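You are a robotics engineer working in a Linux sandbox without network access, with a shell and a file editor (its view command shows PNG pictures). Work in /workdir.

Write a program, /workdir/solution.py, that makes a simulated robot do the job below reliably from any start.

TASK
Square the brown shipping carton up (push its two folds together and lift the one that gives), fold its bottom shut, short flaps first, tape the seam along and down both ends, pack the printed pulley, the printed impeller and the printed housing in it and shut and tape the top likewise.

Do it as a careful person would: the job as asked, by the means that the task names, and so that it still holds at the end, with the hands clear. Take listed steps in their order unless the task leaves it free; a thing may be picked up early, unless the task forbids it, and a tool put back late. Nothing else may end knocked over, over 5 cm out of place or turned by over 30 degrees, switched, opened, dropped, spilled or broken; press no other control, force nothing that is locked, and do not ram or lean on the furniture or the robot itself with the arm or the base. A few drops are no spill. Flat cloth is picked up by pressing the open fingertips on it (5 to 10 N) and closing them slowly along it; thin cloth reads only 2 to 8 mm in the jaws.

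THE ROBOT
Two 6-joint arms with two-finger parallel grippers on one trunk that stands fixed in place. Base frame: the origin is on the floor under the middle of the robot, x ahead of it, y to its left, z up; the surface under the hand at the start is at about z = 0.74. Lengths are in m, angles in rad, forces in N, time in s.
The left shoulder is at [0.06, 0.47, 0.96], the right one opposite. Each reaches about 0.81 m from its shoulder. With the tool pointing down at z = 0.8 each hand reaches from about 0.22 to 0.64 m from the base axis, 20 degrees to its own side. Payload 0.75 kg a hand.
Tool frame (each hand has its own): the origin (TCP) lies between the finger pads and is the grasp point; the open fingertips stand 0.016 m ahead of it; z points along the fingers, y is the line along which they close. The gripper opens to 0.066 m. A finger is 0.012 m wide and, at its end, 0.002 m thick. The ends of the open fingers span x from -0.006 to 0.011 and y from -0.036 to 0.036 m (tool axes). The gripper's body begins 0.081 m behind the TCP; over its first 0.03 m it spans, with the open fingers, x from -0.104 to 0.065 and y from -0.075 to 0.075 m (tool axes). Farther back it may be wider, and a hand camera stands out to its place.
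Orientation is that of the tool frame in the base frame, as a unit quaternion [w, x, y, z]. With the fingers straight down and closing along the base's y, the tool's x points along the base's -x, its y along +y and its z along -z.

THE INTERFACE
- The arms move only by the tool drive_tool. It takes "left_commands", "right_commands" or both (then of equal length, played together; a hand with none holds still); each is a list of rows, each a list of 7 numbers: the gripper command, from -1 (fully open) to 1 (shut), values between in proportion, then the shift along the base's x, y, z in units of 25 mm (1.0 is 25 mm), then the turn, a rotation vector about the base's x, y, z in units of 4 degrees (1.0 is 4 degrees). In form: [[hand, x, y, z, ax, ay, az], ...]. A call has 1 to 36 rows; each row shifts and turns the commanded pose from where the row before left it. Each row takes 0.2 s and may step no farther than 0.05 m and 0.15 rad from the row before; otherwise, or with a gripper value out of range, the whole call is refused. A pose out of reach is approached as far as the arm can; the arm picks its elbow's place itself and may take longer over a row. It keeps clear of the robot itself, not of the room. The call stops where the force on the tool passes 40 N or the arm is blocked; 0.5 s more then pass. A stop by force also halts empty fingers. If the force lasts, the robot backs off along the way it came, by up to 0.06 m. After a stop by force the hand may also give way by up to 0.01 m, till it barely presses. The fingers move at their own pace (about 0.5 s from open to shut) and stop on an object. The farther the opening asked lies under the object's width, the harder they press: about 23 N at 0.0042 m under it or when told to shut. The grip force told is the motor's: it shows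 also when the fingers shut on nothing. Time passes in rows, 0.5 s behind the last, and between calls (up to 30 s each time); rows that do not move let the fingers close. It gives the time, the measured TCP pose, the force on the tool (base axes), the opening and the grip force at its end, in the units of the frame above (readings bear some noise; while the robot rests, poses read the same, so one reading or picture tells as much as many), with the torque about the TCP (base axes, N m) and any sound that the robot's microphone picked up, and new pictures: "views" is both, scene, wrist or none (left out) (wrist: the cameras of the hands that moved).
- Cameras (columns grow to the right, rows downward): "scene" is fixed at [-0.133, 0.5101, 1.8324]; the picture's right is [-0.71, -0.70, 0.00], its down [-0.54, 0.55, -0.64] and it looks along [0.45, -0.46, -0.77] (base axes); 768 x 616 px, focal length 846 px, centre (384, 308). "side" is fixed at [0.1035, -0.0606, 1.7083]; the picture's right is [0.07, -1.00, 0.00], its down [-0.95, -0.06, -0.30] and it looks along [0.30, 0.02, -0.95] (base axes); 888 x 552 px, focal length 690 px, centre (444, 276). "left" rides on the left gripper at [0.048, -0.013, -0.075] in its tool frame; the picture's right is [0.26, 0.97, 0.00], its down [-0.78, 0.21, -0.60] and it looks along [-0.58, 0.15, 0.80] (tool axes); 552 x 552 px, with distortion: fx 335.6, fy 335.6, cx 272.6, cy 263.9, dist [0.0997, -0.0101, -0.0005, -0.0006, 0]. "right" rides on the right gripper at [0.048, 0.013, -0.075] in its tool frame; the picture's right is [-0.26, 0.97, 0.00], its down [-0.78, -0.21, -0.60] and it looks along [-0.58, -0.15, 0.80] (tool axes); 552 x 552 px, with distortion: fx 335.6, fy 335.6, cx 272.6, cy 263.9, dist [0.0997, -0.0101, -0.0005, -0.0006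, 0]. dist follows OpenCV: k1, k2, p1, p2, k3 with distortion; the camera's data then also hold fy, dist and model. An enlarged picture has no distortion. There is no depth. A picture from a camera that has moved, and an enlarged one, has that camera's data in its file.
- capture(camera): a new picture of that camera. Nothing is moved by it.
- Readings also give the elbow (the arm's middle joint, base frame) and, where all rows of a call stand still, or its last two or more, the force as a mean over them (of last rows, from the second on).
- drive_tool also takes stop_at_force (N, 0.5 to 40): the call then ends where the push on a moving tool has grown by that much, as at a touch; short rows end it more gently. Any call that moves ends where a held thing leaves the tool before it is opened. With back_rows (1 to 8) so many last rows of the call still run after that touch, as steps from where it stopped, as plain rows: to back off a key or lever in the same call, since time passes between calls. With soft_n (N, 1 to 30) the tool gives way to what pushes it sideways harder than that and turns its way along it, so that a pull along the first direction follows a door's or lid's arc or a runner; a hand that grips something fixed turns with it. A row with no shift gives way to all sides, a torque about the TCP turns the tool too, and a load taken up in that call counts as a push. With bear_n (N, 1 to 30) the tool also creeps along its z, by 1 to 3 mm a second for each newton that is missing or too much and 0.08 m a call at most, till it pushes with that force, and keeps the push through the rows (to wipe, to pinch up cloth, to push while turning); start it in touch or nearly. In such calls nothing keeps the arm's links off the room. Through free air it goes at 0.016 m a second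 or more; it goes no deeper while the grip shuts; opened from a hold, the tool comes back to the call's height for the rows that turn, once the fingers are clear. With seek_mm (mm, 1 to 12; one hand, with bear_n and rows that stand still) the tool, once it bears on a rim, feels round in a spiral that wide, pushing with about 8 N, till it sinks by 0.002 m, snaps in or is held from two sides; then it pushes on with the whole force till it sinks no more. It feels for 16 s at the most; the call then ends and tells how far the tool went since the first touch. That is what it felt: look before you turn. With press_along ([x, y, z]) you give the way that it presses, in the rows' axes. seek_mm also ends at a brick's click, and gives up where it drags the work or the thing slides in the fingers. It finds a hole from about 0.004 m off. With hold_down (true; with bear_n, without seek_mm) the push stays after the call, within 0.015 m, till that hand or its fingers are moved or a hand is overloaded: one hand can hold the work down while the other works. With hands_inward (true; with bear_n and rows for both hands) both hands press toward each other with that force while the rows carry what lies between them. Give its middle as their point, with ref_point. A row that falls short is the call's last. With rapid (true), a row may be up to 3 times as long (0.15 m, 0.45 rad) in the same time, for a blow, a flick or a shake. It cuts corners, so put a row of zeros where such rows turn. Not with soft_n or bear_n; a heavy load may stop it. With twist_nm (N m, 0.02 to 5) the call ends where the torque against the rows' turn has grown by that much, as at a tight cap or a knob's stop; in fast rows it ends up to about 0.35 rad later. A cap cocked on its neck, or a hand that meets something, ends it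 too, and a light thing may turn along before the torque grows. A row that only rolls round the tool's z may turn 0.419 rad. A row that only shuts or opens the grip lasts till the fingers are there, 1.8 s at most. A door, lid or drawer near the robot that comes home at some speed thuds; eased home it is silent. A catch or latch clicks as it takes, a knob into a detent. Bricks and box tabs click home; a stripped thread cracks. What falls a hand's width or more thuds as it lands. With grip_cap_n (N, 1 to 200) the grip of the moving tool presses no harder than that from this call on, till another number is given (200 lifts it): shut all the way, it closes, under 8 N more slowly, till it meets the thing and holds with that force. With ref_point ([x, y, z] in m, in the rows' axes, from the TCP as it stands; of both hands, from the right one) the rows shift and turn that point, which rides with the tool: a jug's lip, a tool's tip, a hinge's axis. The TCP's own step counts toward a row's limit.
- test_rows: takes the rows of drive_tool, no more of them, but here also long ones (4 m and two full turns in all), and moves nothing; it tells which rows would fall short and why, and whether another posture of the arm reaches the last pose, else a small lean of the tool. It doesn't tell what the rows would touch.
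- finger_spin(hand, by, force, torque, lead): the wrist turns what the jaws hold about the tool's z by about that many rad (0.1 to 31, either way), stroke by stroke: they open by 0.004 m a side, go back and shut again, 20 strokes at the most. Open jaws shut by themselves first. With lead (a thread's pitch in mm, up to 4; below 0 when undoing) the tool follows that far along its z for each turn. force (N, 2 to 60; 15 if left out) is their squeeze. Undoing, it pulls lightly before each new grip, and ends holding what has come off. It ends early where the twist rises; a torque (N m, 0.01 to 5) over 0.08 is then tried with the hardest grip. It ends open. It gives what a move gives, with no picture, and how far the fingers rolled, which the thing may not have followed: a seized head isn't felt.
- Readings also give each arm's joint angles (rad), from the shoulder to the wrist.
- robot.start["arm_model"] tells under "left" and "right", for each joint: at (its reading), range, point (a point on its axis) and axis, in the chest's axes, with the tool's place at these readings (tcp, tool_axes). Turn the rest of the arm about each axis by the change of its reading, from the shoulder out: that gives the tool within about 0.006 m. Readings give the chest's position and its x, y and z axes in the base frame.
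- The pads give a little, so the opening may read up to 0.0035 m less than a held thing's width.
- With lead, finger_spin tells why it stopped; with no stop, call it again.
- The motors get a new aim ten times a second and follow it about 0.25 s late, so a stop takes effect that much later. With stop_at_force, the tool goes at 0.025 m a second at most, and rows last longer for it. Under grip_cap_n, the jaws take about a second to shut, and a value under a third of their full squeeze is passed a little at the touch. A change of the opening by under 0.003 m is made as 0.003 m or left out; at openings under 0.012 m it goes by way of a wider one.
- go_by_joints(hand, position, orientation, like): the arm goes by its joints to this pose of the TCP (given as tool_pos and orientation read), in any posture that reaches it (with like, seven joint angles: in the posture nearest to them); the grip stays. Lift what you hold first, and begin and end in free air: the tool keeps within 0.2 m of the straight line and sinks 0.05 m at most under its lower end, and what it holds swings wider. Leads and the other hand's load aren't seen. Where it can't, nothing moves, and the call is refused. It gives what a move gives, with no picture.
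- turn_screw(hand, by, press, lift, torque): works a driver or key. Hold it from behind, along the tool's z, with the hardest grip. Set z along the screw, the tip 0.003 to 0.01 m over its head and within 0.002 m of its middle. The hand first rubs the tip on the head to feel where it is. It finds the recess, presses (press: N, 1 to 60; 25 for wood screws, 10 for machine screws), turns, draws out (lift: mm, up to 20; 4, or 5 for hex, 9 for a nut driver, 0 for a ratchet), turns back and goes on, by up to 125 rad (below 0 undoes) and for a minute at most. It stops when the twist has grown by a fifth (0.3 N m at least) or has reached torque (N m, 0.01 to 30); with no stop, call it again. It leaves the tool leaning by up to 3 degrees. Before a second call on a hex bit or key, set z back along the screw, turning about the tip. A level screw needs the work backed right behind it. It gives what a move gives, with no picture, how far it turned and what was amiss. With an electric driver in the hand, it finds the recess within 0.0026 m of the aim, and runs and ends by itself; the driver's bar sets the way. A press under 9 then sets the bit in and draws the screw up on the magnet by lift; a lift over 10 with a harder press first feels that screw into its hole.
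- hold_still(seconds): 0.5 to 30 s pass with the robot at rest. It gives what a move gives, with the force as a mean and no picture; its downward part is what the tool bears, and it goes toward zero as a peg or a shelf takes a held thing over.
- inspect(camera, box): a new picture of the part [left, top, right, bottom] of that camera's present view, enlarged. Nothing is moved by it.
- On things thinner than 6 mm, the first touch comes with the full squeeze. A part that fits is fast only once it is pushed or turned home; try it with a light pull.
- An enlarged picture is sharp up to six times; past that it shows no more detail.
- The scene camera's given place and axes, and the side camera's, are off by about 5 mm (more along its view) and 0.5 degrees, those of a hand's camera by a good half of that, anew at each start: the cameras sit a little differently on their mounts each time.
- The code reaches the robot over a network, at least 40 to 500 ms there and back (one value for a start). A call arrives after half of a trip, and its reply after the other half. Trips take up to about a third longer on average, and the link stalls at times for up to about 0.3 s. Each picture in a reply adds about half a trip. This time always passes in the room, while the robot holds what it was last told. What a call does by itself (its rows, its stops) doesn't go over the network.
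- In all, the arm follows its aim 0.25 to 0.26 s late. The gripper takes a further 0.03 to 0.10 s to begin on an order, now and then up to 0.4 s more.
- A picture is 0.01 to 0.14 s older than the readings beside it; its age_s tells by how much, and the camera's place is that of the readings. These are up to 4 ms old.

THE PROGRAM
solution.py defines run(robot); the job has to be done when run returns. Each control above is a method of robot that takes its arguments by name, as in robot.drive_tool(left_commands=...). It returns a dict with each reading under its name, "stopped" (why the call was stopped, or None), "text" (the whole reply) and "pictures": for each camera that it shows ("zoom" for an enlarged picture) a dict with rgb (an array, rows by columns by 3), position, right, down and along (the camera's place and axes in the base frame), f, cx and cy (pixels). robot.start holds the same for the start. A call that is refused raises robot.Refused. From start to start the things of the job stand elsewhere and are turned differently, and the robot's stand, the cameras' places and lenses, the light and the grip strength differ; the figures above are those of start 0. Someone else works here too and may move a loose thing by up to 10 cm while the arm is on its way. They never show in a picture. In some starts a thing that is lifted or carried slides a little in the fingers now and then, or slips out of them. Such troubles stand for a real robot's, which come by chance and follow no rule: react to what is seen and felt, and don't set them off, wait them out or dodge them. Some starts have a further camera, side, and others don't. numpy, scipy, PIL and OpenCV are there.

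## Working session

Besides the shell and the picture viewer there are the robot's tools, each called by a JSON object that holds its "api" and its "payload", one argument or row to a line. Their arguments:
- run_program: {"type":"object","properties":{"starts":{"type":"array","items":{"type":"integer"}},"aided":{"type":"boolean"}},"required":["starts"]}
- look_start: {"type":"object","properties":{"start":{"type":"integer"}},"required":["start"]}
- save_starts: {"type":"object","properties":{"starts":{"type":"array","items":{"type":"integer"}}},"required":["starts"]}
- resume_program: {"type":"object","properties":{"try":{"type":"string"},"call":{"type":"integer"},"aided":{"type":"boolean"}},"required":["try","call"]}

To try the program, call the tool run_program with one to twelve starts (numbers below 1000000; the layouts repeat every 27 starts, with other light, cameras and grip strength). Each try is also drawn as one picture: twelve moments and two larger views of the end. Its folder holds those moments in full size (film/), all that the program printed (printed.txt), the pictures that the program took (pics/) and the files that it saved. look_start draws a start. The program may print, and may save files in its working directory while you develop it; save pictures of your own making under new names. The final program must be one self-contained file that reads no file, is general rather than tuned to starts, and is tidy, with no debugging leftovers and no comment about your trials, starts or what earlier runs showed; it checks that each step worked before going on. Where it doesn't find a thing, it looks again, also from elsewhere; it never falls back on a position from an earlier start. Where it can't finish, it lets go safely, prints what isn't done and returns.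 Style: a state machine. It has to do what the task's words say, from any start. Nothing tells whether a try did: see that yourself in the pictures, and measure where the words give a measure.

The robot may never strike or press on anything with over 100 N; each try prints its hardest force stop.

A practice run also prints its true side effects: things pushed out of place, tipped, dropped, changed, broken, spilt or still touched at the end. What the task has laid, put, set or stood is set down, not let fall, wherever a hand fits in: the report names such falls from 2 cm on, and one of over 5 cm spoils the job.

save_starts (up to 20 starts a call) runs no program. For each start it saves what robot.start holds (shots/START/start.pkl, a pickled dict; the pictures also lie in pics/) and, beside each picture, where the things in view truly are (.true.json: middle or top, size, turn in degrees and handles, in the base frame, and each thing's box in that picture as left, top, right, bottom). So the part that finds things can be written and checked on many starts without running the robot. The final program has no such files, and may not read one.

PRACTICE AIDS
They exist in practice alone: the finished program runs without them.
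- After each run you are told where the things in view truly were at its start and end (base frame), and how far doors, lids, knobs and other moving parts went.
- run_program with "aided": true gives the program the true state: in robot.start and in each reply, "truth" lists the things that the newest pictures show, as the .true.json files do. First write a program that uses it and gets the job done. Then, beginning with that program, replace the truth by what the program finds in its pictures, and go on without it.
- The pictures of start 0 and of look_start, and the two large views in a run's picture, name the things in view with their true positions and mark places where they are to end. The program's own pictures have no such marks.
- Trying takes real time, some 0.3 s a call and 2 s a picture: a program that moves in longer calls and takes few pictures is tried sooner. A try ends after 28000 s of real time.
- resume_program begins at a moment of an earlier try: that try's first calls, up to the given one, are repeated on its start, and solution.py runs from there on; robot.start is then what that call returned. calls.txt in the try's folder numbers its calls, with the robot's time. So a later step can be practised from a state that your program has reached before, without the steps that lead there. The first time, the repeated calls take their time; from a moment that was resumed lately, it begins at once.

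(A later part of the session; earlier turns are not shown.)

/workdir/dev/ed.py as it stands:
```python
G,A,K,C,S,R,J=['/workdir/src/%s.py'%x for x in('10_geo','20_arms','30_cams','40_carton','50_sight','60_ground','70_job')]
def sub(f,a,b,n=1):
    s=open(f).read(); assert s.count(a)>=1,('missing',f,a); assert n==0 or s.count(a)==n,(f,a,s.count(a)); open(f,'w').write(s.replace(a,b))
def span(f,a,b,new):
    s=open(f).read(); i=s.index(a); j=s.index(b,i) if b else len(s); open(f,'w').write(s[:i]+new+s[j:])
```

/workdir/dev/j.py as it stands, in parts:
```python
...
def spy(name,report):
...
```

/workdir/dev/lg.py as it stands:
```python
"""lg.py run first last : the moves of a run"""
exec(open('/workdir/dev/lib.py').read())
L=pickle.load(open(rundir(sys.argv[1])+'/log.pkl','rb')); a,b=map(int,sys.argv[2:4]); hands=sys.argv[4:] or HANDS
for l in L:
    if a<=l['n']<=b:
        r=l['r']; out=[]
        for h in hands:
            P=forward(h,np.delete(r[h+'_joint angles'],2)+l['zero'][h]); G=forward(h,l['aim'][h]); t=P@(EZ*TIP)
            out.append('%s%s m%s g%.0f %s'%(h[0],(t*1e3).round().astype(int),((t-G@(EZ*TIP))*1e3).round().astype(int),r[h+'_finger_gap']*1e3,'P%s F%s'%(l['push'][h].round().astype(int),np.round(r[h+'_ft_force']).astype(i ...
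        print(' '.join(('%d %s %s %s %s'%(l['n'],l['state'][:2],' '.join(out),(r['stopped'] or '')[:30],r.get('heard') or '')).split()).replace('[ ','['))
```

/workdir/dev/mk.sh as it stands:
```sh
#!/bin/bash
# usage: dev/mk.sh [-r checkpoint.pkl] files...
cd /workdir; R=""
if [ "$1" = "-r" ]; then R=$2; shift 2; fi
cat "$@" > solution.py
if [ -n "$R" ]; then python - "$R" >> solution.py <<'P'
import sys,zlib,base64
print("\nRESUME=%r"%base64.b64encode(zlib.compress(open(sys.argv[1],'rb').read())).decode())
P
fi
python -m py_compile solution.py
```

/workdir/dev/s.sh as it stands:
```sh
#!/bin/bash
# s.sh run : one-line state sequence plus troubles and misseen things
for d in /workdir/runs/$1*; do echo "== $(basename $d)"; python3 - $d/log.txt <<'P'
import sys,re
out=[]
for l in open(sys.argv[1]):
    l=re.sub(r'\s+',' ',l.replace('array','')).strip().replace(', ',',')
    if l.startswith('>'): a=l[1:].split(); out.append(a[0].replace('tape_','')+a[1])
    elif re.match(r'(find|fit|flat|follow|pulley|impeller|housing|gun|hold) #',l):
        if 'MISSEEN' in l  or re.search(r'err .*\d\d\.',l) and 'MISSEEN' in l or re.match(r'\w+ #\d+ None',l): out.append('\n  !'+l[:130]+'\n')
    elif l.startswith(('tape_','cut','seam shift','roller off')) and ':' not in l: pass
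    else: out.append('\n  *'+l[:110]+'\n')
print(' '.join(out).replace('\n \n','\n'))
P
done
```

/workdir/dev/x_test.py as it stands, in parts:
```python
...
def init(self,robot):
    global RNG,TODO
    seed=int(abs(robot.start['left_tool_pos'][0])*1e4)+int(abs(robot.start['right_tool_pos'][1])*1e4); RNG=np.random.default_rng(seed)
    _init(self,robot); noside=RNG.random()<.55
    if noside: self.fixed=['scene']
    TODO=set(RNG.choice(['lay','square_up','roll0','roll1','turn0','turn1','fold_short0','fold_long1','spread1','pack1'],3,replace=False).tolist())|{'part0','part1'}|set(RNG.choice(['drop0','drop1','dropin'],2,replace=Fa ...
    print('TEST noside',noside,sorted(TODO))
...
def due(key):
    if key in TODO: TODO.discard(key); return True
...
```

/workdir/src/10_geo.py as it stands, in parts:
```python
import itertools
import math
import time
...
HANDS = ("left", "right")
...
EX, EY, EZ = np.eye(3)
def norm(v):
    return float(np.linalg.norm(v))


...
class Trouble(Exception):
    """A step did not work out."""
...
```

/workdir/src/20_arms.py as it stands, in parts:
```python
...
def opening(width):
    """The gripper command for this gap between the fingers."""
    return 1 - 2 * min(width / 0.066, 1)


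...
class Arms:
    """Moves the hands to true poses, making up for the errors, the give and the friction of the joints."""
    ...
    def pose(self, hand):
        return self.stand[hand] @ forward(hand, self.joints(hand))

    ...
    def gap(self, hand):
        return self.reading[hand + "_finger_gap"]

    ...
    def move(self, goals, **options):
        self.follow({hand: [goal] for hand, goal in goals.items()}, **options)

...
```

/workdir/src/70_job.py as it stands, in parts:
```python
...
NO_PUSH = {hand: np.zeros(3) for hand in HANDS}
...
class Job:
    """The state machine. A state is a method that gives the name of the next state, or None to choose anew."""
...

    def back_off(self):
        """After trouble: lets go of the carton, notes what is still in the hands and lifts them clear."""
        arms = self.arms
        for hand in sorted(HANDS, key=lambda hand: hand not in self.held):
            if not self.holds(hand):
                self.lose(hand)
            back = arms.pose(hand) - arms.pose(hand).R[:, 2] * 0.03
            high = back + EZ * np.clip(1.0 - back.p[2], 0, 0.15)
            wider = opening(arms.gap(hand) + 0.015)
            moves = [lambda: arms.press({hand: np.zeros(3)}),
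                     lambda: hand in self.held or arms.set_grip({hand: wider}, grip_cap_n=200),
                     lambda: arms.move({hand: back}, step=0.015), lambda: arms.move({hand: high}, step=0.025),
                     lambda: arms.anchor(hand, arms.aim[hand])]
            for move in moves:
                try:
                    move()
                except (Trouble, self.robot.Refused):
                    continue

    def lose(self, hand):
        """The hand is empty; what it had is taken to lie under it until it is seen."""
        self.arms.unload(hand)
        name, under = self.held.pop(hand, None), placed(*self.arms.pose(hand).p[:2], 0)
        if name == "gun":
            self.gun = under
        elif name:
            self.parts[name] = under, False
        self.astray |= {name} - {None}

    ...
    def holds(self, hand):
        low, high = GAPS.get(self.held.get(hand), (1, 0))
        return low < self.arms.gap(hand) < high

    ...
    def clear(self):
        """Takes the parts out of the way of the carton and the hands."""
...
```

```bash
cd /workdir && grep -B1 -A4 "fold_long #585" runs/077_start314/log.txt | cut -c1-120; F=1 python dev/lg.py 077_start314 589 599 | cut -c1-170; F=1 python dev/lg.py 077_start314 275 293 | cut -c1-170
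```

```text
    find #585 TOP(388,-45) y-359 sq88 f[-46, 86, -35, 86] | true None d0 
>fold_long #585 t=877
fold_long: a flap does not follow the fingers
    find #610 TOP(403,34) y-363 sq88 f[-28, 86, -34, 86] | true None d0 
>turn #610 t=915
    find #624 TOP(387,-43) y-360 sq88 f[-27, 86, -35, 86] | true None d0 
589 fo l[395 114 860] m[0 -1 0] g66 P[0 0 0] F[-5 3 4] r[413 -198 840] m[1 3 0] g66 P[0 0 0] F[-6 -1 5]
590 fo l[393 55 830] m[-3 0 0] g0 P[0 0 0] F[-5 5 6] r[411 -173 836] m[0 2 -1] g66 P[0 0 0] F[-7 -2 4]
591 fo l[396 53 828] m[0 -2 -1] g0 P[0 0 0] F[-6 3 6] r[411 -175 836] m[0 0 0] g66 P[0 0 0] F[4 2 -4]
592 fo l[396 56 827] m[-1 0 -2] g0 P[0 0 0] F[5 -5 -6] r[410 -175 836] m[-1 0 -1] g66 P[0 0 0] F[5 2 -6]
593 fo l[396 57 827] m[0 1 -2] g0 P[0 0 0] F[3 -3 -7] r[409 -175 836] m[-2 0 -1] g66 P[0 0 0] F[-2 1 -4]
594 fo l[400 36 828] m[4 1 -1] g0 P[0 0 0] F[-6 6 6] r[412 -166 845] m[1 0 -1] g66 P[0 0 0] F[-1 -2 -7]
595 fo l[418 52 825] m[21 18 -4] g0 P[0 0 0] F[1 11 3] r[439 -134 823] m[29 -37 -2] g64 P[0 0 -8] F[0 -21 21]
596 fo l[418 52 825] m[21 18 -4] g0 P[0 0 0] F[1 12 3] r[439 -134 823] m[30 -37 -2] g64 P[0 0 -8] F[-2 -21 19]
597 fo l[419 57 818] m[22 22 -11] g14 P[0 0 0] F[2 12 -1] r[440 -132 822] m[30 -35 -2] g65 P[0 0 -8] F[-2 -18 16]
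598 fo l[416 83 828] m[0 2 -5] g15 P[0 0 0] F[6 -4 -8] r[412 -108 810] m[3 -12 -15] g66 P[0 0 -8] F[2 0 4]
599 fo l[420 84 981] m[4 3 -2] g15 P[0 0 0] F[0 2 -6] r[410 -107 809] m[1 -11 -16] g66 P[0 0 -8] F[1 0 2]
275 ta l[337 -25 945] m[1 1 -4] g36 P[0 0 0] F[5 -13 -1] r[445 -24 1120] m[-4 2 -1] g22 P[-1 0 -7] F[-9 -6 -2]
276 ta l[370 23 947] m[0 0 0] g66 P[0 0 0] F[-8 6 1] r[445 -24 1120] m[-4 2 0] g22 P[-1 0 -7] F[-6 -5 0]
277 ta l[372 14 923] m[3 0 1] g66 P[0 0 0] F[2 0 4] r[445 -25 1120] m[-4 2 0] g22 P[-1 0 -7] F[-6 -5 0]
278 ta l[372 18 921] m[3 4 -1] g66 P[0 0 -20] F[2 -1 24] r[445 -24 1120] m[-4 2 -1] g22 P[-1 0 -7] F[-5 -4 0]
279 ta l[372 19 922] m[3 5 0] g66 P[1 0 -20] F[3 -2 23] r[434 -24 1119] m[-5 2 0] g22 P[-1 0 -7] F[10 6 9] rip
280 ta l[372 18 922] m[3 4 1] g66 P[1 0 -20] F[-1 0 29] r[424 -26 1120] m[-3 0 0] g22 P[-1 0 -7] F[11 6 9]
281 ta l[372 18 922] m[3 4 1] g66 P[1 0 -20] F[-1 -1 28] r[410 -24 1119] m[-4 2 0] g22 P[-1 0 -7] F[9 6 8] rip
282 ta l[372 18 922] m[3 4 1] g66 P[1 0 -20] F[0 -1 28] r[396 -25 1118] m[-5 1 -1] g22 P[-1 0 -7] F[8 6 8] rip
283 ta l[373 19 922] m[4 5 1] g66 P[1 0 -20] F[0 0 29] r[384 -26 1119] m[-4 1 0] g22 P[-1 0 -7] F[8 7 8]
284 ta l[373 19 922] m[4 5 1] g66 P[1 0 -20] F[2 -1 26] r[372 -24 1119] m[-5 2 0] g22 P[-1 0 -7] F[9 7 7]
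285 ta l[373 19 922] m[4 5 1] g66 P[1 0 -20] F[1 -1 26] r[360 -25 1119] m[-4 2 -1] g22 P[-1 0 -7] F[7 6 6]
286 ta l[372 19 921] m[3 5 0] g66 P[1 0 -20] F[2 -2 26] r[347 -25 1119] m[-5 2 0] g22 P[-1 0 -7] F[7 6 6]
287 ta l[372 19 921] m[3 5 0] g66 P[1 0 -20] F[-1 2 29] r[336 -25 1119] m[-3 2 1] g22 P[-1 0 -7] F[6 6 7]
288 ta l[372 19 921] m[3 5 0] g66 P[1 0 -20] F[2 -1 22] r[321 -25 1119] m[-4 1 0] g22 P[-1 0 -7] F[8 7 6]
289 ta l[372 19 921] m[3 5 0] g66 P[1 0 -20] F[2 0 26] r[309 -24 1118] m[-4 1 -1] g22 P[-1 0 -7] F[6 7 6]
290 ta l[372 19 921] m[3 5 0] g66 P[1 0 -20] F[1 0 25] r[297 -24 1119] m[-3 1 0] g22 P[-1 0 -7] F[6 6 6] snap
291 ta l[372 19 922] m[3 5 0] g66 P[1 0 -20] F[-2 2 30] r[282 -25 1118] m[-4 0 -1] g22 P[-1 0 -7] F[5 5 5]
292 ta l[372 19 922] m[3 5 0] g66 P[1 0 -20] F[-3 2 29] r[285 -26 1120] m[-2 0 1] g22 P[0 0 0] F[-1 -1 -7]
293 ta l[372 19 921] m[3 5 0] g66 P[1 0 -20] F[3 -2 23] r[280 -45 1140] m[0 1 1] g22 P[0 0 0] F[1 1 -10]
```

```bash
cd /workdir && python - <<'E'
exec(open('dev/ed.py').read())
sub(G,"import itertools\n","import contextlib\nimport itertools\n")
span(J,"    def back_off(self):","    def lose(self, hand):",'''    def back_off(self):
        """After trouble: lets go of the carton, notes what is still in the hands and lifts them clear."""
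        def attempt(move, *arguments, **options):
            with contextlib.suppress(Trouble, self.robot.Refused):
                move(*arguments, **options)

        arms = self.arms
        attempt(arms.move, {hand: arms.pose(hand) for hand in HANDS}, step=0.015, push=NO_PUSH, grip_cap_n=200)
        for hand in sorted(HANDS, key=lambda hand: hand not in self.held):
            if not self.holds(hand):
                self.lose(hand)
                attempt(arms.set_grip, {hand: opening(arms.gap(hand) + 0.015)})
            back = arms.pose(hand) - arms.pose(hand).R[:, 2] * 0.03
            attempt(arms.move, {hand: back}, step=0.015, push=NO_PUSH)
            attempt(arms.move, {hand: back + EZ * np.clip(1.0 - back.p[2], 0, 0.15)}, step=0.025, push=NO_PUSH)
            attempt(arms.anchor, hand, arms.aim[hand])

''')
s=open('dev/x_test.py').read()
s=s.replace("set(RNG.choice(['drop0','drop1','dropin'],2,replace=False).tolist())","set(RNG.choice(['drop0','drop1','halt_long0','halt_long1','halt_seam0','halt_seam1','halt_near0','halt_near1','halt_short0','halt_short1','halt_square0','halt_turn0','halt_turn1'],4,replace=False).tolist())").replace(",3,replace=False).tolist())|{'part0','part1'}",",1,replace=False).tolist())").replace("<.55","<.6")
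s+='''
def bend(self,steps,first,last,f=Job.bend):
    key={'fold_long':'halt_long','fold_short':'halt_short'}.get(self.state)
    if key and due(key+str(len(self.taped))):
        f(self,steps,first,first+(last-first)*RNG.uniform(.3,.9)); raise Trouble('TEST halt')
    f(self,steps,first,last)
Job.bend=bend
def lead(self,points,*a,f=Job.lead_roller,**k):
    r=f(self,points,*a,**k); key={'tape_seam':'halt_seam','tape_near_wall':'halt_near'}.get(self.state)
    if key and abs(points[-1][3])>1 and RNG.random()<.25 and due(key+str(len(self.taped))): raise Trouble('TEST halt at %.3f %.3f'%points[-1][:2])
    return r
Job.lead_roller=lead
def follow(self,paths,*a,f=Arms.follow,**k):
    J=spy.job
    if J.state=='turn' and k.get('twist')==.09 and due('halt_turn%d'%len(J.taped)):
        f(self,{h:p[:7] for h,p in paths.items()},*a,**k); raise Trouble('TEST halt')
    f(self,paths,*a,**k)
    if J.state=='square_up' and self.pose('right').p[2]>.8 and k.get('push') and norm(self.push['right'])>3 and RNG.random()<.6 and due('halt_square0'): raise Trouble('TEST halt')
Arms.follow=follow
'''
open('dev/x_test.py','w').write(s)
E
grep -n "TODO=" dev/x_test.py | cut -c1-400; dev/mk.sh src/*.py dev/j.py dev/x_test.py
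```

```text
10:    TODO=set(RNG.choice(['lay','square_up','roll0','roll1','turn0','turn1','fold_short0','fold_long1','spread1','pack1'],1,replace=False).tolist())|set(RNG.choice(['drop0','drop1','halt_long0','halt_long1','halt_seam0','halt_seam1','halt_near0','halt_near1','halt_short0','halt_short1','halt_square0','halt_turn0','halt_turn1'],4,replace=False).tolist())
```

{"api": "run_program", "payload": {
  "starts": [318,320,321,322,328,337]
}}

```text
start 318: the program ran to its end; ended at 1124 s after 731 calls; force stops 0; side effects: none; picture: runs/078_start318/film.png
truly, at the start (base frame, m): brown shipping carton middle [0.418, 0.027, 0.742], turned -102.0 degrees; printed pulley middle [0.317, 0.314, 0.755], turned 172.0 degrees; brown shipping carton inside top [0.375, 0.036, 0.818], turned -102.0 degrees; printed impeller middle [0.44, 0.221, 0.754], turned 177.0 degrees; printed housing middle [0.41, 0.311, 0.757], turned 13.0 degrees; brown shipping carton back bottom flap middle [0.3, -0.101, 0.751], turned to 0.0 degrees (shut 90.0, open 0.0); brown shipping carton back wall middle [0.387, -0.12, 0.751], turned to 178.0 degrees (shut 90.0, open 0.0); brown shipping carton front bottom flap middle [0.331, 0.045, 0.742], turned to 0.0 degrees (shut 90.0, open 0.0); brown shipping carton left bottom flap middle [0.343, 0.079, 0.748], turned to 0.0 degrees (shut 90.0, open 0.0); brown shipping carton right bottom flap middle [0.296, -0.136, 0.744], turned to -0.0 degrees (shut 90.0, open 0.0); brown shipping carton left wall middle [0.426, 0.061, 0.748], turned to 2.0 degrees (shut 90.0, open 0.0); brown shipping carton right wall middle [0.379, -0.155, 0.744], turned to 2.0 degrees (shut 90.0, open 0.0); brown shipping carton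 back top flap middle [0.474, -0.139, 0.751], turned to 0.0 degrees (shut 90.0, open 0.0); brown shipping carton front top flap middle [0.505, 0.008, 0.742], turned to 0.0 degrees (shut 90.0, open 0.0); brown shipping carton left top flap middle [0.509, 0.043, 0.748], turned to 0.0 degrees (shut 90.0, open 0.0); brown shipping carton right top flap middle [0.462, -0.172, 0.744], turned to -0.0 degrees (shut 90.0, open 0.0)
truly, at the end (base frame, m): brown shipping carton middle [0.387, 0.033, 0.793], turned 0.0 degrees; printed pulley middle [0.361, -0.078, 0.762], turned 42.0 degrees; printed impeller middle [0.383, -0.004, 0.758], turned -17.0 degrees; printed housing middle [0.414, -0.074, 0.763], turned 93.0 degrees; thumb nut middle [0.474, 0.687, 0.834], turned -90.0 degrees; idler lever middle [0.472, 0.728, 0.811], turned -90.0 degrees; extruder cover middle [0.49, 0.73, 0.831], turned -90.0 degrees; blue tape gun middle [0.506, -0.362, 0.769], turned -1.0 degrees; red scrap tray middle [0.54, 0.48, 0.754], turned -90.0 degrees; worn drive gear middle [0.49, 0.73, 0.808], turned 90.0 degrees
truly, parts that move: brown shipping carton back bottom flap turns from 90 (shut) to 0 (open) degrees: 0 at the start, -0.1 to 90.3 on the way, 89.8 at the end; brown shipping carton back wall turns from 90 (shut) to 0 (open) degrees: 178 at the start, 45 to 178 on the way, 92.6 at the end; brown shipping carton front bottom flap turns from 90 (shut) to 0 (open) degrees: 0 at the start, 0 to 90.3 on the way, 90 at the end; brown shipping carton left bottom flap turns from 90 (shut) to 0 (open) degrees: 0 at the start, 0 to 170.1 on the way, 89.7 at the end; brown shipping carton right bottom flap turns from 90 (shut) to 0 (open) degrees: -0 at the start, -0 to 170.2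 on the way, 89.7 at the end; brown shipping carton left wall turns from 90 (shut) to 0 (open) degrees: 2 at the start, 2 to 135 on the way, 87.4 at the end; brown shipping carton right wall turns from 90 (shut) to 0 (open) degrees: 2 at the start, 2 to 135 on the way, 87.4 at the end; brown shipping carton back top flap turns from 90 (shut) to 0 (open) degrees: 0 at the start, -91.3 to 90.3 on the way, 90.1 at the end
END finish #731 t=1124 troubles 4

start 320: the program ran to its end; ended at 1088 s after 571 calls; force stops 0; side effects: none; picture: runs/078_start320/film.png
truly, at the start (base frame, m): brown shipping carton middle [0.456, -0.159, 0.742], turned -72.0 degrees; printed pulley middle [0.395, 0.019, 0.755], turned -102.0 degrees; brown shipping carton inside top [0.413, -0.173, 0.818], turned -72.0 degrees; printed impeller middle [0.367, 0.132, 0.754], turned 78.0 degrees; printed housing middle [0.486, 0.064, 0.757], turned 175.0 degrees; brown shipping carton front bottom flap middle [0.371, -0.186, 0.742], turned to 0.0 degrees (shut 90.0, open 0.0); brown shipping carton left bottom flap middle [0.364, -0.151, 0.748], turned to 0.0 degrees (shut 90.0, open 0.0); brown shipping carton back bottom flap middle [0.417, -0.329, 0.751], turned to 0.0 degrees (shut 90.0, open 0.0); brown shipping carton left wall middle [0.445, -0.126, 0.748], turned to 2.0 degrees (shut 90.0, open 0.0); brown shipping carton right bottom flap middle [0.431, -0.361, 0.744], turned to -0.0 degrees (shut 90.0, open 0.0); brown shipping carton back wall middle [0.501, -0.302, 0.751], turned to 178.0 degrees (shut 90.0, open 0.0); brown shipping carton right wall middle [0.512, -0.335, 0.744], turned to 2.0 degrees (shut 90.0, open 0.0); brown shipping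 carton left top flap middle [0.526, -0.1, 0.748], turned to 0.0 degrees (shut 90.0, open 0.0); brown shipping carton front top flap middle [0.54, -0.132, 0.742], turned to 0.0 degrees (shut 90.0, open 0.0); brown shipping carton back top flap middle [0.586, -0.275, 0.751], turned to 0.0 degrees (shut 90.0, open 0.0); brown shipping carton right top flap middle [0.593, -0.309, 0.744], turned to -0.0 degrees (shut 90.0, open 0.0)
truly, at the end (base frame, m): brown shipping carton middle [0.407, -0.037, 0.742], turned -88.0 degrees; printed pulley middle [0.375, 0.426, 0.755], turned -27.0 degrees; brown shipping carton inside top [0.362, -0.039, 0.818], turned -88.0 degrees; printed impeller middle [0.356, 0.337, 0.754], turned 77.0 degrees; printed housing middle [0.267, 0.361, 0.757], turned -76.0 degrees; red scrap tray middle [0.49, 0.33, 0.754], turned -90.0 degrees; thumb nut middle [0.424, 0.537, 0.834], turned -90.0 degrees; extruder cover middle [0.44, 0.58, 0.831], turned -90.0 degrees; idler lever middle [0.422, 0.578, 0.811], turned -90.0 degrees; brown shipping carton back bottom flap middle [0.324, -0.19, 0.751], turned to 0.0 degrees (shut 90.0, open 0.0); worn drive gear middle [0.44, 0.58, 0.808], turned 90.0 degrees; brown shipping carton right bottom flap middle [0.329, -0.225, 0.744], turned to 0.1 degrees (shut 90.0, open 0.0); brown shipping carton back wall middle [0.413, -0.187, 0.751], turned to 178.0 degrees (shut 90.0, open 0.0); brown shipping carton front bottom flap middle [0.318, -0.041, 0.742], turned to 0.1 degrees (shut 90.0, open 0.0); brown shipping carton left top flap middle [0.49, 0.001, 0.748], turned to 0.0 degrees (shut 90.0, open 0.0); brown shipping carton left bottom flap middle [0.32, -0.005, 0.748], turned to 0.0 degrees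 (shut 90.0, open 0.0)
truly, parts that move: brown shipping carton front bottom flap turns from 90 (shut) to 0 (open) degrees: 0 at the start, 0 to 0.1 on the way, 0.1 at the end; brown shipping carton left bottom flap turns from 90 (shut) to 0 (open) degrees: 0 at the start, 0 to 0 on the way, 0 at the end; brown shipping carton back bottom flap turns from 90 (shut) to 0 (open) degrees: 0 at the start, 0 to 0 on the way, 0 at the end; brown shipping carton left wall turns from 90 (shut) to 0 (open) degrees: 2 at the start, 2 to 2 on the way, 2 at the end; brown shipping carton right bottom flap turns from 90 (shut) to 0 (open) degrees: -0 at the start, -0 to 0.1 on the way, 0.1 at the end; brown shipping carton back wall turns from 90 (shut) to 0 (open) degrees: 178 at the start, 178 to 178 on the way, 178 at the end; brown shipping carton right wall turns from 90 (shut) to 0 (open) degrees: 2 at the start, 2 to 2 on the way, 2 at the end; brown shipping carton left top flap turns from 90 (shut) to 0 (open) degrees: 0 at the start, 0 to 0 on the way, 0 at the end
END choose #571 t=1088 troubles 22

start 321: the program ran to its end; ended at 1367 s after 844 calls; force stops 0; side effects: none; picture: runs/078_start321/film.png
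truly, at the start (base frame, m): brown shipping carton middle [0.418, -0.142, 0.742], turned -69.0 degrees; printed pulley middle [0.634, -0.069, 0.755], turned 80.0 degrees; brown shipping carton inside top [0.377, -0.158, 0.818], turned -69.0 degrees; printed impeller middle [0.485, 0.178, 0.754], turned -154.0 degrees; printed housing middle [0.352, 0.07, 0.757], turned 36.0 degrees; brown shipping carton back bottom flap middle [0.39, -0.314, 0.751], turned to 0.0 degrees (shut 90.0, open 0.0); brown shipping carton back wall middle [0.472, -0.282, 0.751], turned to 178.0 degrees (shut 90.0, open 0.0); brown shipping carton right bottom flap middle [0.406, -0.345, 0.744], turned to -0.0 degrees (shut 90.0, open 0.0); brown shipping carton right wall middle [0.485, -0.315, 0.744], turned to 2.0 degrees (shut 90.0, open 0.0); brown shipping carton front bottom flap middle [0.336, -0.174, 0.742], turned to 0.0 degrees (shut 90.0, open 0.0); brown shipping carton left wall middle [0.406, -0.109, 0.748], turned to 2.0 degrees (shut 90.0, open 0.0); brown shipping carton left bottom flap middle [0.327, -0.14, 0.748], turned to 0.0 degrees (shut 90.0, open 0.0); brown shipping carton left top flap middle [0.485, -0.079, 0.748], turned to 0.0 degrees (shut 90.0, open 0.0); brown shipping carton back top flap middle [0.555, -0.25, 0.751], turned to 0.0 degrees (shut 90.0, open 0.0); brown shipping carton right top flap middle [0.564, -0.284, 0.744], turned to -0.0 degrees (shut 90.0, open 0.0); brown shipping carton front top flap middle [0.501, -0.11, 0.742], turned to 0.0 degrees (shut 90.0, open 0.0)
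truly, at the end (base frame, m): brown shipping carton middle [0.394, -0.121, 0.793], turned -178.0 degrees; thumb nut middle [0.524, 0.487, 0.834], turned -90.0 degrees; idler lever middle [0.522, 0.528, 0.811], turned -90.0 degrees; extruder cover middle [0.54, 0.53, 0.831], turned -90.0 degrees; worn drive gear middle [0.54, 0.53, 0.808], turned 90.0 degrees; blue tape gun middle [0.49, -0.606, 0.769], turned 8.0 degrees
truly, parts that move: brown shipping carton back bottom flap turns from 90 (shut) to 0 (open) degrees: 0 at the start, 0 to 90.3 on the way, 89.9 at the end; brown shipping carton back wall turns from 90 (shut) to 0 (open) degrees: 178 at the start, 45 to 178 on the way, 92.6 at the end; brown shipping carton right bottom flap turns from 90 (shut) to 0 (open) degrees: -0 at the start, -0 to 172 on the way, 89.7 at the end; brown shipping carton right wall turns from 90 (shut) to 0 (open) degrees: 2 at the start, 2 to 135 on the way, 87.4 at the end; brown shipping carton front bottom flap turns from 90 (shut) to 0 (open) degrees: 0 at the start, 0 to 90.4 on the way, 90 at the end; brown shipping carton left wall turns from 90 (shut) to 0 (open) degrees: 2 at the start, 2 to 135 on the way, 87.4 at the end; brown shipping carton left bottom flap turns from 90 (shut) to 0 (open) degrees: 0 at the start, 0 to 170.4 on the way, 89.7 at the end; brown shipping carton left top flap turns from 90 (shut) to 0 (open) degrees: 0 at the start, -2.4 to 168.7 on the way, 90 at the end
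END finish #844 t=1367 troubles 5

start 322: the program ran to its end; ended at 460 s after 265 calls; force stops 0; side effects: none; picture: runs/078_start322/film.png
truly, at the start (base frame, m): brown shipping carton middle [0.374, -0.178, 0.742], turned -91.0 degrees; printed pulley middle [0.492, 0.008, 0.755], turned 18.0 degrees; brown shipping carton inside top [0.33, -0.177, 0.818], turned -91.0 degrees; printed impeller middle [0.331, 0.021, 0.754], turned 16.0 degrees; printed housing middle [0.33, 0.173, 0.757], turned 35.0 degrees; brown shipping carton left wall middle [0.375, -0.143, 0.748], turned to 2.0 degrees (shut 90.0, open 0.0); brown shipping carton left bottom flap middle [0.29, -0.142, 0.748], turned to 0.0 degrees (shut 90.0, open 0.0); brown shipping carton front bottom flap middle [0.285, -0.177, 0.742], turned to 0.0 degrees (shut 90.0, open 0.0); brown shipping carton back wall middle [0.372, -0.328, 0.751], turned to 178.0 degrees (shut 90.0, open 0.0); brown shipping carton left top flap middle [0.46, -0.144, 0.748], turned to 0.0 degrees (shut 90.0, open 0.0); brown shipping carton front top flap middle [0.463, -0.179, 0.742], turned to 0.0 degrees (shut 90.0, open 0.0); brown shipping carton back bottom flap middle [0.283, -0.327, 0.751], turned to 0.0 degrees (shut 90.0, open 0.0); brown shipping carton back top flap middle [0.461, -0.329, 0.751], turned to 0.0 degrees (shut 90.0, open 0.0); red scrap tray middle [0.54, 0.33, 0.754], turned -90.0 degrees; leaflet middle [0.715, -0.138, 0.873], turned -103.0 degrees
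truly, at the end (base frame, m): brown shipping carton middle [0.311, 0.026, 0.866], turned -92.0 degrees; printed pulley middle [0.303, 0.432, 0.755], turned 123.0 degrees; brown shipping carton inside top [0.388, 0.024, 0.911], turned -92.0 degrees; printed impeller middle [0.433, 0.365, 0.754], turned 107.0 degrees; printed housing middle [0.352, 0.343, 0.757], turned -75.0 degrees; brown shipping carton left bottom flap middle [0.39, 0.117, 0.949], turned to 20.0 degrees (shut 90.0, open 0.0); brown shipping carton right bottom flap middle [0.386, -0.08, 0.949], turned to 20.4 degrees (shut 90.0, open 0.0); brown shipping carton left wall middle [0.391, 0.13, 0.866], turned to 85.9 degrees (shut 90.0, open 0.0); brown shipping carton front bottom flap middle [0.312, 0.026, 0.955], turned to 0.3 degrees (shut 90.0, open 0.0); brown shipping carton right wall middle [0.385, -0.094, 0.866], turned to 85.9 degrees (shut 90.0, open 0.0); brown shipping carton back bottom flap middle [0.464, 0.011, 0.955], turned to 0.0 degrees (shut 90.0, open 0.0); brown shipping carton left top flap middle [0.391, 0.13, 0.782], turned to 0.0 degrees (shut 90.0, open 0.0); brown shipping carton back wall middle [0.464, 0.011, 0.866], turned to 94.1 degrees (shut 90.0, open 0.0); brown shipping carton right top flap middle [0.385, -0.093, 0.782], turned to 0.0 degrees (shut 90.0, open 0.0); brown shipping carton front top flap middle [0.312, 0.026, 0.778], turned to 0.1 degrees (shut 90.0, open 0.0); brown shipping carton back top flap middle [0.464, 0.011, 0.778], turned to 1.1 degrees (shut 90.0, open 0.0)
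truly, parts that move: brown shipping carton left wall turns from 90 (shut) to 0 (open) degrees: 2 at the start, 2 to 135 on the way, 85.9 at the end; brown shipping carton left bottom flap turns from 90 (shut) to 0 (open) degrees: 0 at the start, 0 to 43.2 on the way, 20 at the end; brown shipping carton front bottom flap turns from 90 (shut) to 0 (open) degrees: 0 at the start, 0 to 0.3 on the way, 0.3 at the end; brown shipping carton back wall turns from 90 (shut) to 0 (open) degrees: 178 at the start, 45 to 178 on the way, 94.1 at the end; brown shipping carton left top flap turns from 90 (shut) to 0 (open) degrees: 0 at the start, 0 to 0 on the way, 0 at the end; brown shipping carton front top flap turns from 90 (shut) to 0 (open) degrees: 0 at the start, -0.4 to 0.1 on the way, 0.1 at the end; brown shipping carton back bottom flap turns from 90 (shut) to 0 (open) degrees: 0 at the start, 0 to 0 on the way, 0 at the end; brown shipping carton back top flap turns from 90 (shut) to 0 (open) degrees: 0 at the start, 0 to 2 on the way, 1.1 at the end
END fold_short #265 t=459 troubles 7

start 328: the program ran to its end; ended at 448 s after 320 calls; force stops 0; side effects: ex scrap was pushed out of place; picture: runs/078_start328/film.png
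truly, at the start (base frame, m): brown shipping carton middle [0.382, -0.112, 0.742], turned -118.0 degrees; printed pulley middle [0.311, 0.222, 0.755], turned -98.0 degrees; brown shipping carton inside top [0.342, -0.091, 0.818], turned -118.0 degrees; printed impeller middle [0.63, 0.123, 0.754], turned -161.0 degrees; printed housing middle [0.314, 0.147, 0.757], turned -171.0 degrees; brown shipping carton left bottom flap middle [0.323, -0.041, 0.748], turned to 0.0 degrees (shut 90.0, open 0.0); brown shipping carton front bottom flap middle [0.303, -0.07, 0.742], turned to 0.0 degrees (shut 90.0, open 0.0); brown shipping carton left wall middle [0.398, -0.081, 0.748], turned to 2.0 degrees (shut 90.0, open 0.0); brown shipping carton back wall middle [0.312, -0.244, 0.751], turned to 178.0 degrees (shut 90.0, open 0.0); brown shipping carton back bottom flap middle [0.233, -0.203, 0.751], turned to 0.0 degrees (shut 90.0, open 0.0); brown shipping carton left top flap middle [0.473, -0.12, 0.748], turned to 0.0 degrees (shut 90.0, open 0.0); brown shipping carton front top flap middle [0.46, -0.153, 0.742], turned to 0.0 degrees (shut 90.0, open 0.0); brown shipping carton right bottom flap middle [0.22, -0.236, 0.744], turned to -0.0 degrees (shut 90.0, open 0.0); brown shipping carton right wall middle [0.295, -0.276, 0.744], turned to 2.0 degrees (shut 90.0, open 0.0); brown shipping carton back top flap middle [0.391, -0.286, 0.751], turned to 0.0 degrees (shut 90.0, open 0.0); brown shipping carton right top flap middle [0.371, -0.315, 0.744], turned to -0.0 degrees (shut 90.0, open 0.0)
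truly, at the end (base frame, m): brown shipping carton middle [0.461, 0.014, 0.742], turned -91.0 degrees; printed pulley middle [0.341, 0.341, 0.755], turned -98.0 degrees; brown shipping carton inside top [0.416, 0.015, 0.818], turned -91.0 degrees; printed impeller middle [0.253, 0.36, 0.754], turned 79.0 degrees; printed housing middle [0.383, 0.42, 0.757], turned -105.0 degrees; brown shipping carton left bottom flap middle [0.377, 0.054, 0.766], turned to -0.7 degrees (shut 90.0, open 0.0); brown shipping carton back bottom flap middle [0.369, -0.128, 0.786], turned to 0.2 degrees (shut 90.0, open 0.0); red scrap tray middle [0.474, 0.3, 0.754], turned -97.0 degrees; brown shipping carton left wall middle [0.462, 0.052, 0.766], turned to 15.6 degrees (shut 90.0, open 0.0); brown shipping carton right bottom flap middle [0.372, -0.167, 0.762], turned to -0.1 degrees (shut 90.0, open 0.0); brown shipping carton front bottom flap middle [0.372, 0.016, 0.742], turned to 0.8 degrees (shut 90.0, open 0.0); brown shipping carton left top flap middle [0.547, 0.05, 0.766], turned to 0.2 degrees (shut 90.0, open 0.0); brown shipping carton back wall middle [0.457, -0.131, 0.786], turned to 164.4 degrees (shut 90.0, open 0.0); brown shipping carton right wall middle [0.456, -0.169, 0.762], turned to 15.6 degrees (shut 90.0, open 0.0); brown shipping carton front top flap middle [0.55, 0.012, 0.742], turned to 0.2 degrees (shut 90.0, open 0.0); thumb nut middle [0.424, 0.587, 0.834], turned -90.0 degrees
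truly, parts that move: brown shipping carton left bottom flap turns from 90 (shut) to 0 (open) degrees: 0 at the start, -1 to 0 on the way, -0.7 at the end; brown shipping carton front bottom flap turns from 90 (shut) to 0 (open) degrees: 0 at the start, 0 to 1.2 on the way, 0.8 at the end; brown shipping carton left wall turns from 90 (shut) to 0 (open) degrees: 2 at the start, 2 to 54.9 on the way, 15.6 at the end; brown shipping carton back wall turns from 90 (shut) to 0 (open) degrees: 178 at the start, 125.1 to 178 on the way, 164.4 at the end; brown shipping carton back bottom flap turns from 90 (shut) to 0 (open) degrees: 0 at the start, 0 to 0.2 on the way, 0.2 at the end; brown shipping carton left top flap turns from 90 (shut) to 0 (open) degrees: 0 at the start, 0 to 0.2 on the way, 0.2 at the end; brown shipping carton front top flap turns from 90 (shut) to 0 (open) degrees: 0 at the start, 0 to 0.3 on the way, 0.2 at the end; brown shipping carton right bottom flap turns from 90 (shut) to 0 (open) degrees: -0 at the start, -0.2 to -0 on the way, -0.1 at the end
END square_up #320 t=447 troubles 6

start 337: the program ran to its end; ended at 1466 s after 824 calls; force stops 0; side effects: none; picture: runs/078_start337/film.png
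truly, at the start (base frame, m): brown shipping carton middle [0.391, -0.135, 0.742], turned -79.0 degrees; printed pulley middle [0.497, 0.096, 0.755], turned -47.0 degrees; brown shipping carton inside top [0.347, -0.144, 0.818], turned -79.0 degrees; printed impeller middle [0.487, 0.218, 0.754], turned 96.0 degrees; printed housing middle [0.353, 0.106, 0.757], turned 162.0 degrees; brown shipping carton left bottom flap middle [0.301, -0.117, 0.748], turned to 0.0 degrees (shut 90.0, open 0.0); brown shipping carton front bottom flap middle [0.304, -0.152, 0.742], turned to 0.0 degrees (shut 90.0, open 0.0); brown shipping carton left wall middle [0.384, -0.101, 0.748], turned to 2.0 degrees (shut 90.0, open 0.0); brown shipping carton back bottom flap middle [0.332, -0.299, 0.751], turned to 0.0 degrees (shut 90.0, open 0.0); brown shipping carton back wall middle [0.42, -0.282, 0.751], turned to 178.0 degrees (shut 90.0, open 0.0); brown shipping carton left top flap middle [0.468, -0.084, 0.748], turned to 0.0 degrees (shut 90.0, open 0.0); brown shipping carton front top flap middle [0.478, -0.118, 0.742], turned to 0.0 degrees (shut 90.0, open 0.0); brown shipping carton right bottom flap middle [0.343, -0.333, 0.744], turned to -0.0 degrees (shut 90.0, open 0.0); brown shipping carton right wall middle [0.426, -0.317, 0.744], turned to 2.0 degrees (shut 90.0, open 0.0); brown shipping carton back top flap middle [0.507, -0.265, 0.751], turned to 0.0 degrees (shut 90.0, open 0.0); brown shipping carton right top flap middle [0.51, -0.3, 0.744], turned to -0.0 degrees (shut 90.0, open 0.0)
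truly, at the end (base frame, m): brown shipping carton middle [0.389, 0.036, 0.793], turned 1.0 degrees; thumb nut middle [0.424, 0.587, 0.834], turned -90.0 degrees; extruder cover middle [0.44, 0.63, 0.831], turned -90.0 degrees; idler lever middle [0.422, 0.628, 0.811], turned -90.0 degrees; worn drive gear middle [0.44, 0.63, 0.808], turned 90.0 degrees; blue tape gun middle [0.46, -0.455, 0.769], turned -10.0 degrees; red scrap tray middle [0.49, 0.38, 0.754], turned -90.0 degrees
truly, parts that move: brown shipping carton left bottom flap turns from 90 (shut) to 0 (open) degrees: 0 at the start, 0 to 170.6 on the way, 89.7 at the end; brown shipping carton front bottom flap turns from 90 (shut) to 0 (open) degrees: 0 at the start, -2.3 to 90.4 on the way, 90 at the end; brown shipping carton left wall turns from 90 (shut) to 0 (open) degrees: 2 at the start, 2 to 135 on the way, 87.4 at the end; brown shipping carton back bottom flap turns from 90 (shut) to 0 (open) degrees: 0 at the start, -1.7 to 90.3 on the way, 90 at the end; brown shipping carton back wall turns from 90 (shut) to 0 (open) degrees: 178 at the start, 45 to 178 on the way, 92.6 at the end; brown shipping carton left top flap turns from 90 (shut) to 0 (open) degrees: 0 at the start, -2.2 to 168.2 on the way, 90 at the end; brown shipping carton front top flap turns from 90 (shut) to 0 (open) degrees: 0 at the start, -91.1 to 90.4 on the way, 90.3 at the end; brown shipping carton right bottom flap turns from 90 (shut) to 0 (open) degrees: -0 at the start, -0 to 172 on the way, 89.7 at the end
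END finish #824 t=1466 troubles 6
```

```bash
cd /workdir; dev/s.sh 078 2>&1 | cut -c1-220 | head -150
```

```text
== 078_start318

  *TEST noside True ['drop1','halt_near1','halt_short1','halt_turn1','pack1']
 calibrate#0 survey#10 clear#32 lay#87 square_up#101 roll#130 fold_short#148 turn#162 fold_long#174 take_gun#193 far_wall#211 seam#220 near_wall#249 cut#262 return_gun#272 roll#285 spread#303 pack#318 
  *TEST carton belief [-0.002 -0.081 0. ]
  *TEST drop pulley
  *pack: the carton has been moved
 seek#342 
  !pulley #344 None err None None
  !pulley #346 None err None None
 pack#368 pack#391 pack#417 turn#444 
  *turn: TEST halt
 turn#463 fold_short#475 
  *fold_short: TEST halt
 fold_short#501 turn#514 fold_long#526 take_gun#546 far_wall#564 seam#573 near_wall#602 
  *tape_near_wall: TEST halt at -0.126 -0.002
 return_gun#615 hold_shut#628 take_gun#636 far_wall#656 seam#665 near_wall#694 cut#707 return_gun#717 finish#730 
  *The carton is packed and taped shut.
  *END #731 t=1124 cpu=110 mem=423

== 078_start320

  *TEST noside True ['drop0','halt_long0','halt_long1','halt_square0','lay']
 calibrate#0 survey#10 clear#32 
  *TEST drop impeller
  *clear: the impeller is not in the left hand
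 seek#53 clear#75 lay#133 
  *TEST carton belief [-0.013 -0.058 0. ]
  *lay: the carton has been moved
 lay#148 square_up#161 
  *square_up: the carton has been moved
  !find #176 None | true None d0
  !find #180 None | true None d0
  !find #184 None | true None d0
  *choose: the carton is not seen
  !find #197 None | true None d0
  !find #201 None | true None d0
  !find #205 None | true None d0
  *choose: the carton is not seen
  !find #218 None | true None d0
  !find #222 None | true None d0
  !find #226 None | true None d0
  *choose: the carton is not seen
  !find #239 None | true None d0
  !find #243 None | true None d0
  !find #247 None | true None d0
  *choose: the carton is not seen
  !find #260 None | true None d0
  !find #264 None | true None d0
  !find #268 None | true None d0
  *choose: the carton is not seen
  !find #281 None | true None d0
  !find #285 None | true None d0
  !find #289 None | true None d0
  *choose: the carton is not seen
  !find #302 None | true None d0
  !find #306 None | true None d0
  !find #310 None | true None d0
  *choose: the carton is not seen
  !find #323 None | true None d0
  !find #327 None | true None d0
  !find #331 None | true None d0
  *choose: the carton is not seen
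  !find #344 None | true None d0
  !find #348 None | true None d0
  !find #352 None | true None d0
  *choose: the carton is not seen
  !find #365 None | true None d0
  !find #369 None | true None d0
  !find #373 None | true None d0
  *choose: the carton is not seen
  !find #386 None | true None d0
  !find #390 None | true None d0
  !find #394 None | true None d0
  *choose: the carton is not seen
  !find #407 None | true None d0
  !find #411 None | true None d0
  !find #415 None | true None d0
  *choose: the carton is not seen
  !find #428 None | true None d0
  !find #432 None | true None d0
  !find #436 None | true None d0
  *choose: the carton is not seen
  !find #449 None | true None d0
  !find #453 None | true None d0
  !find #457 None | true None d0
  *choose: the carton is not seen
  !find #470 None | true None d0
  !find #474 None | true None d0
  !find #478 None | true None d0
  *choose: the carton is not seen
  !find #491 None | true None d0
  !find #495 None | true None d0
  !find #499 None | true None d0
  *choose: the carton is not seen
  !find #512 None | true None d0
  !find #516 None | true None d0
  !find #520 None | true None d0
  *choose: the carton is not seen
  !find #533 None | true None d0
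  !find #537 None | true None d0
  !find #541 None | true None d0
  *choose: the carton is not seen
  !find #554 None | true None d0
  !find #558 None | true None d0
  !find #562 None | true None d0
  *choose: the carton is not seen
  *HALT
  *END #571 t=1088 cpu=574 mem=428

== 078_start321

  *TEST noside False ['drop1','halt_seam1','halt_square0','halt_turn1','turn0']
 calibrate#0 survey#11 clear#36 clear#99 lay#123 square_up#138 
  *square_up: TEST halt
 square_up#171 roll#200 fold_short#221 turn#238 
  *TEST carton belief [ 0.03 -0.082 0. ]
  *turn: the carton has been moved
 turn#255 fold_long#269 take_gun#291 far_wall#310 seam#319 near_wall#348 cut#374 return_gun#389 roll#404 spread#425 pack#442 
  *TEST drop pulley
  *pack: the pulley is not in the left hand
 seek#472 
  !pulley #474 None err None None
  !pulley #476 None err None None
 pack#500 pack#528 pack#555 turn#583 
  *turn: TEST halt
 turn#604 fold_short#618 turn#636 fold_long#650 take_gun#672 far_wall#694 seam#703 
  *tape_seam: TEST halt at 0.051 0.012
 return_gun#726 hold_shut#741 take_gun#747 far_wall#768 seam#777 near_wall#805 cut#818 return_gun#828 finish#843 
  *The carton is packed and taped shut.
  *END #844 t=1367 cpu=117 mem=500

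== 078_start322

  *TEST noside True ['drop1','halt_long0','halt_short0','halt_short1','roll1']
 calibrate#0 survey#10 clear#32 lay#90 square_up#103 roll#132 fold_short#150 
  *fold_short: TEST halt
 fold_short#175 
  *fold_short: the carton has been moved
 fold_short#190 
  *fold_short: the carton has been moved
 fold_short#205 
  *fold_short: the carton has been moved
 fold_short#220 
  *fold_short: the carton has been moved
 fold_short#235 
  *fold_short: the carton has been moved
 fold_short#250 
  *fold_short: the carton has been moved
 fold_short#265 
```

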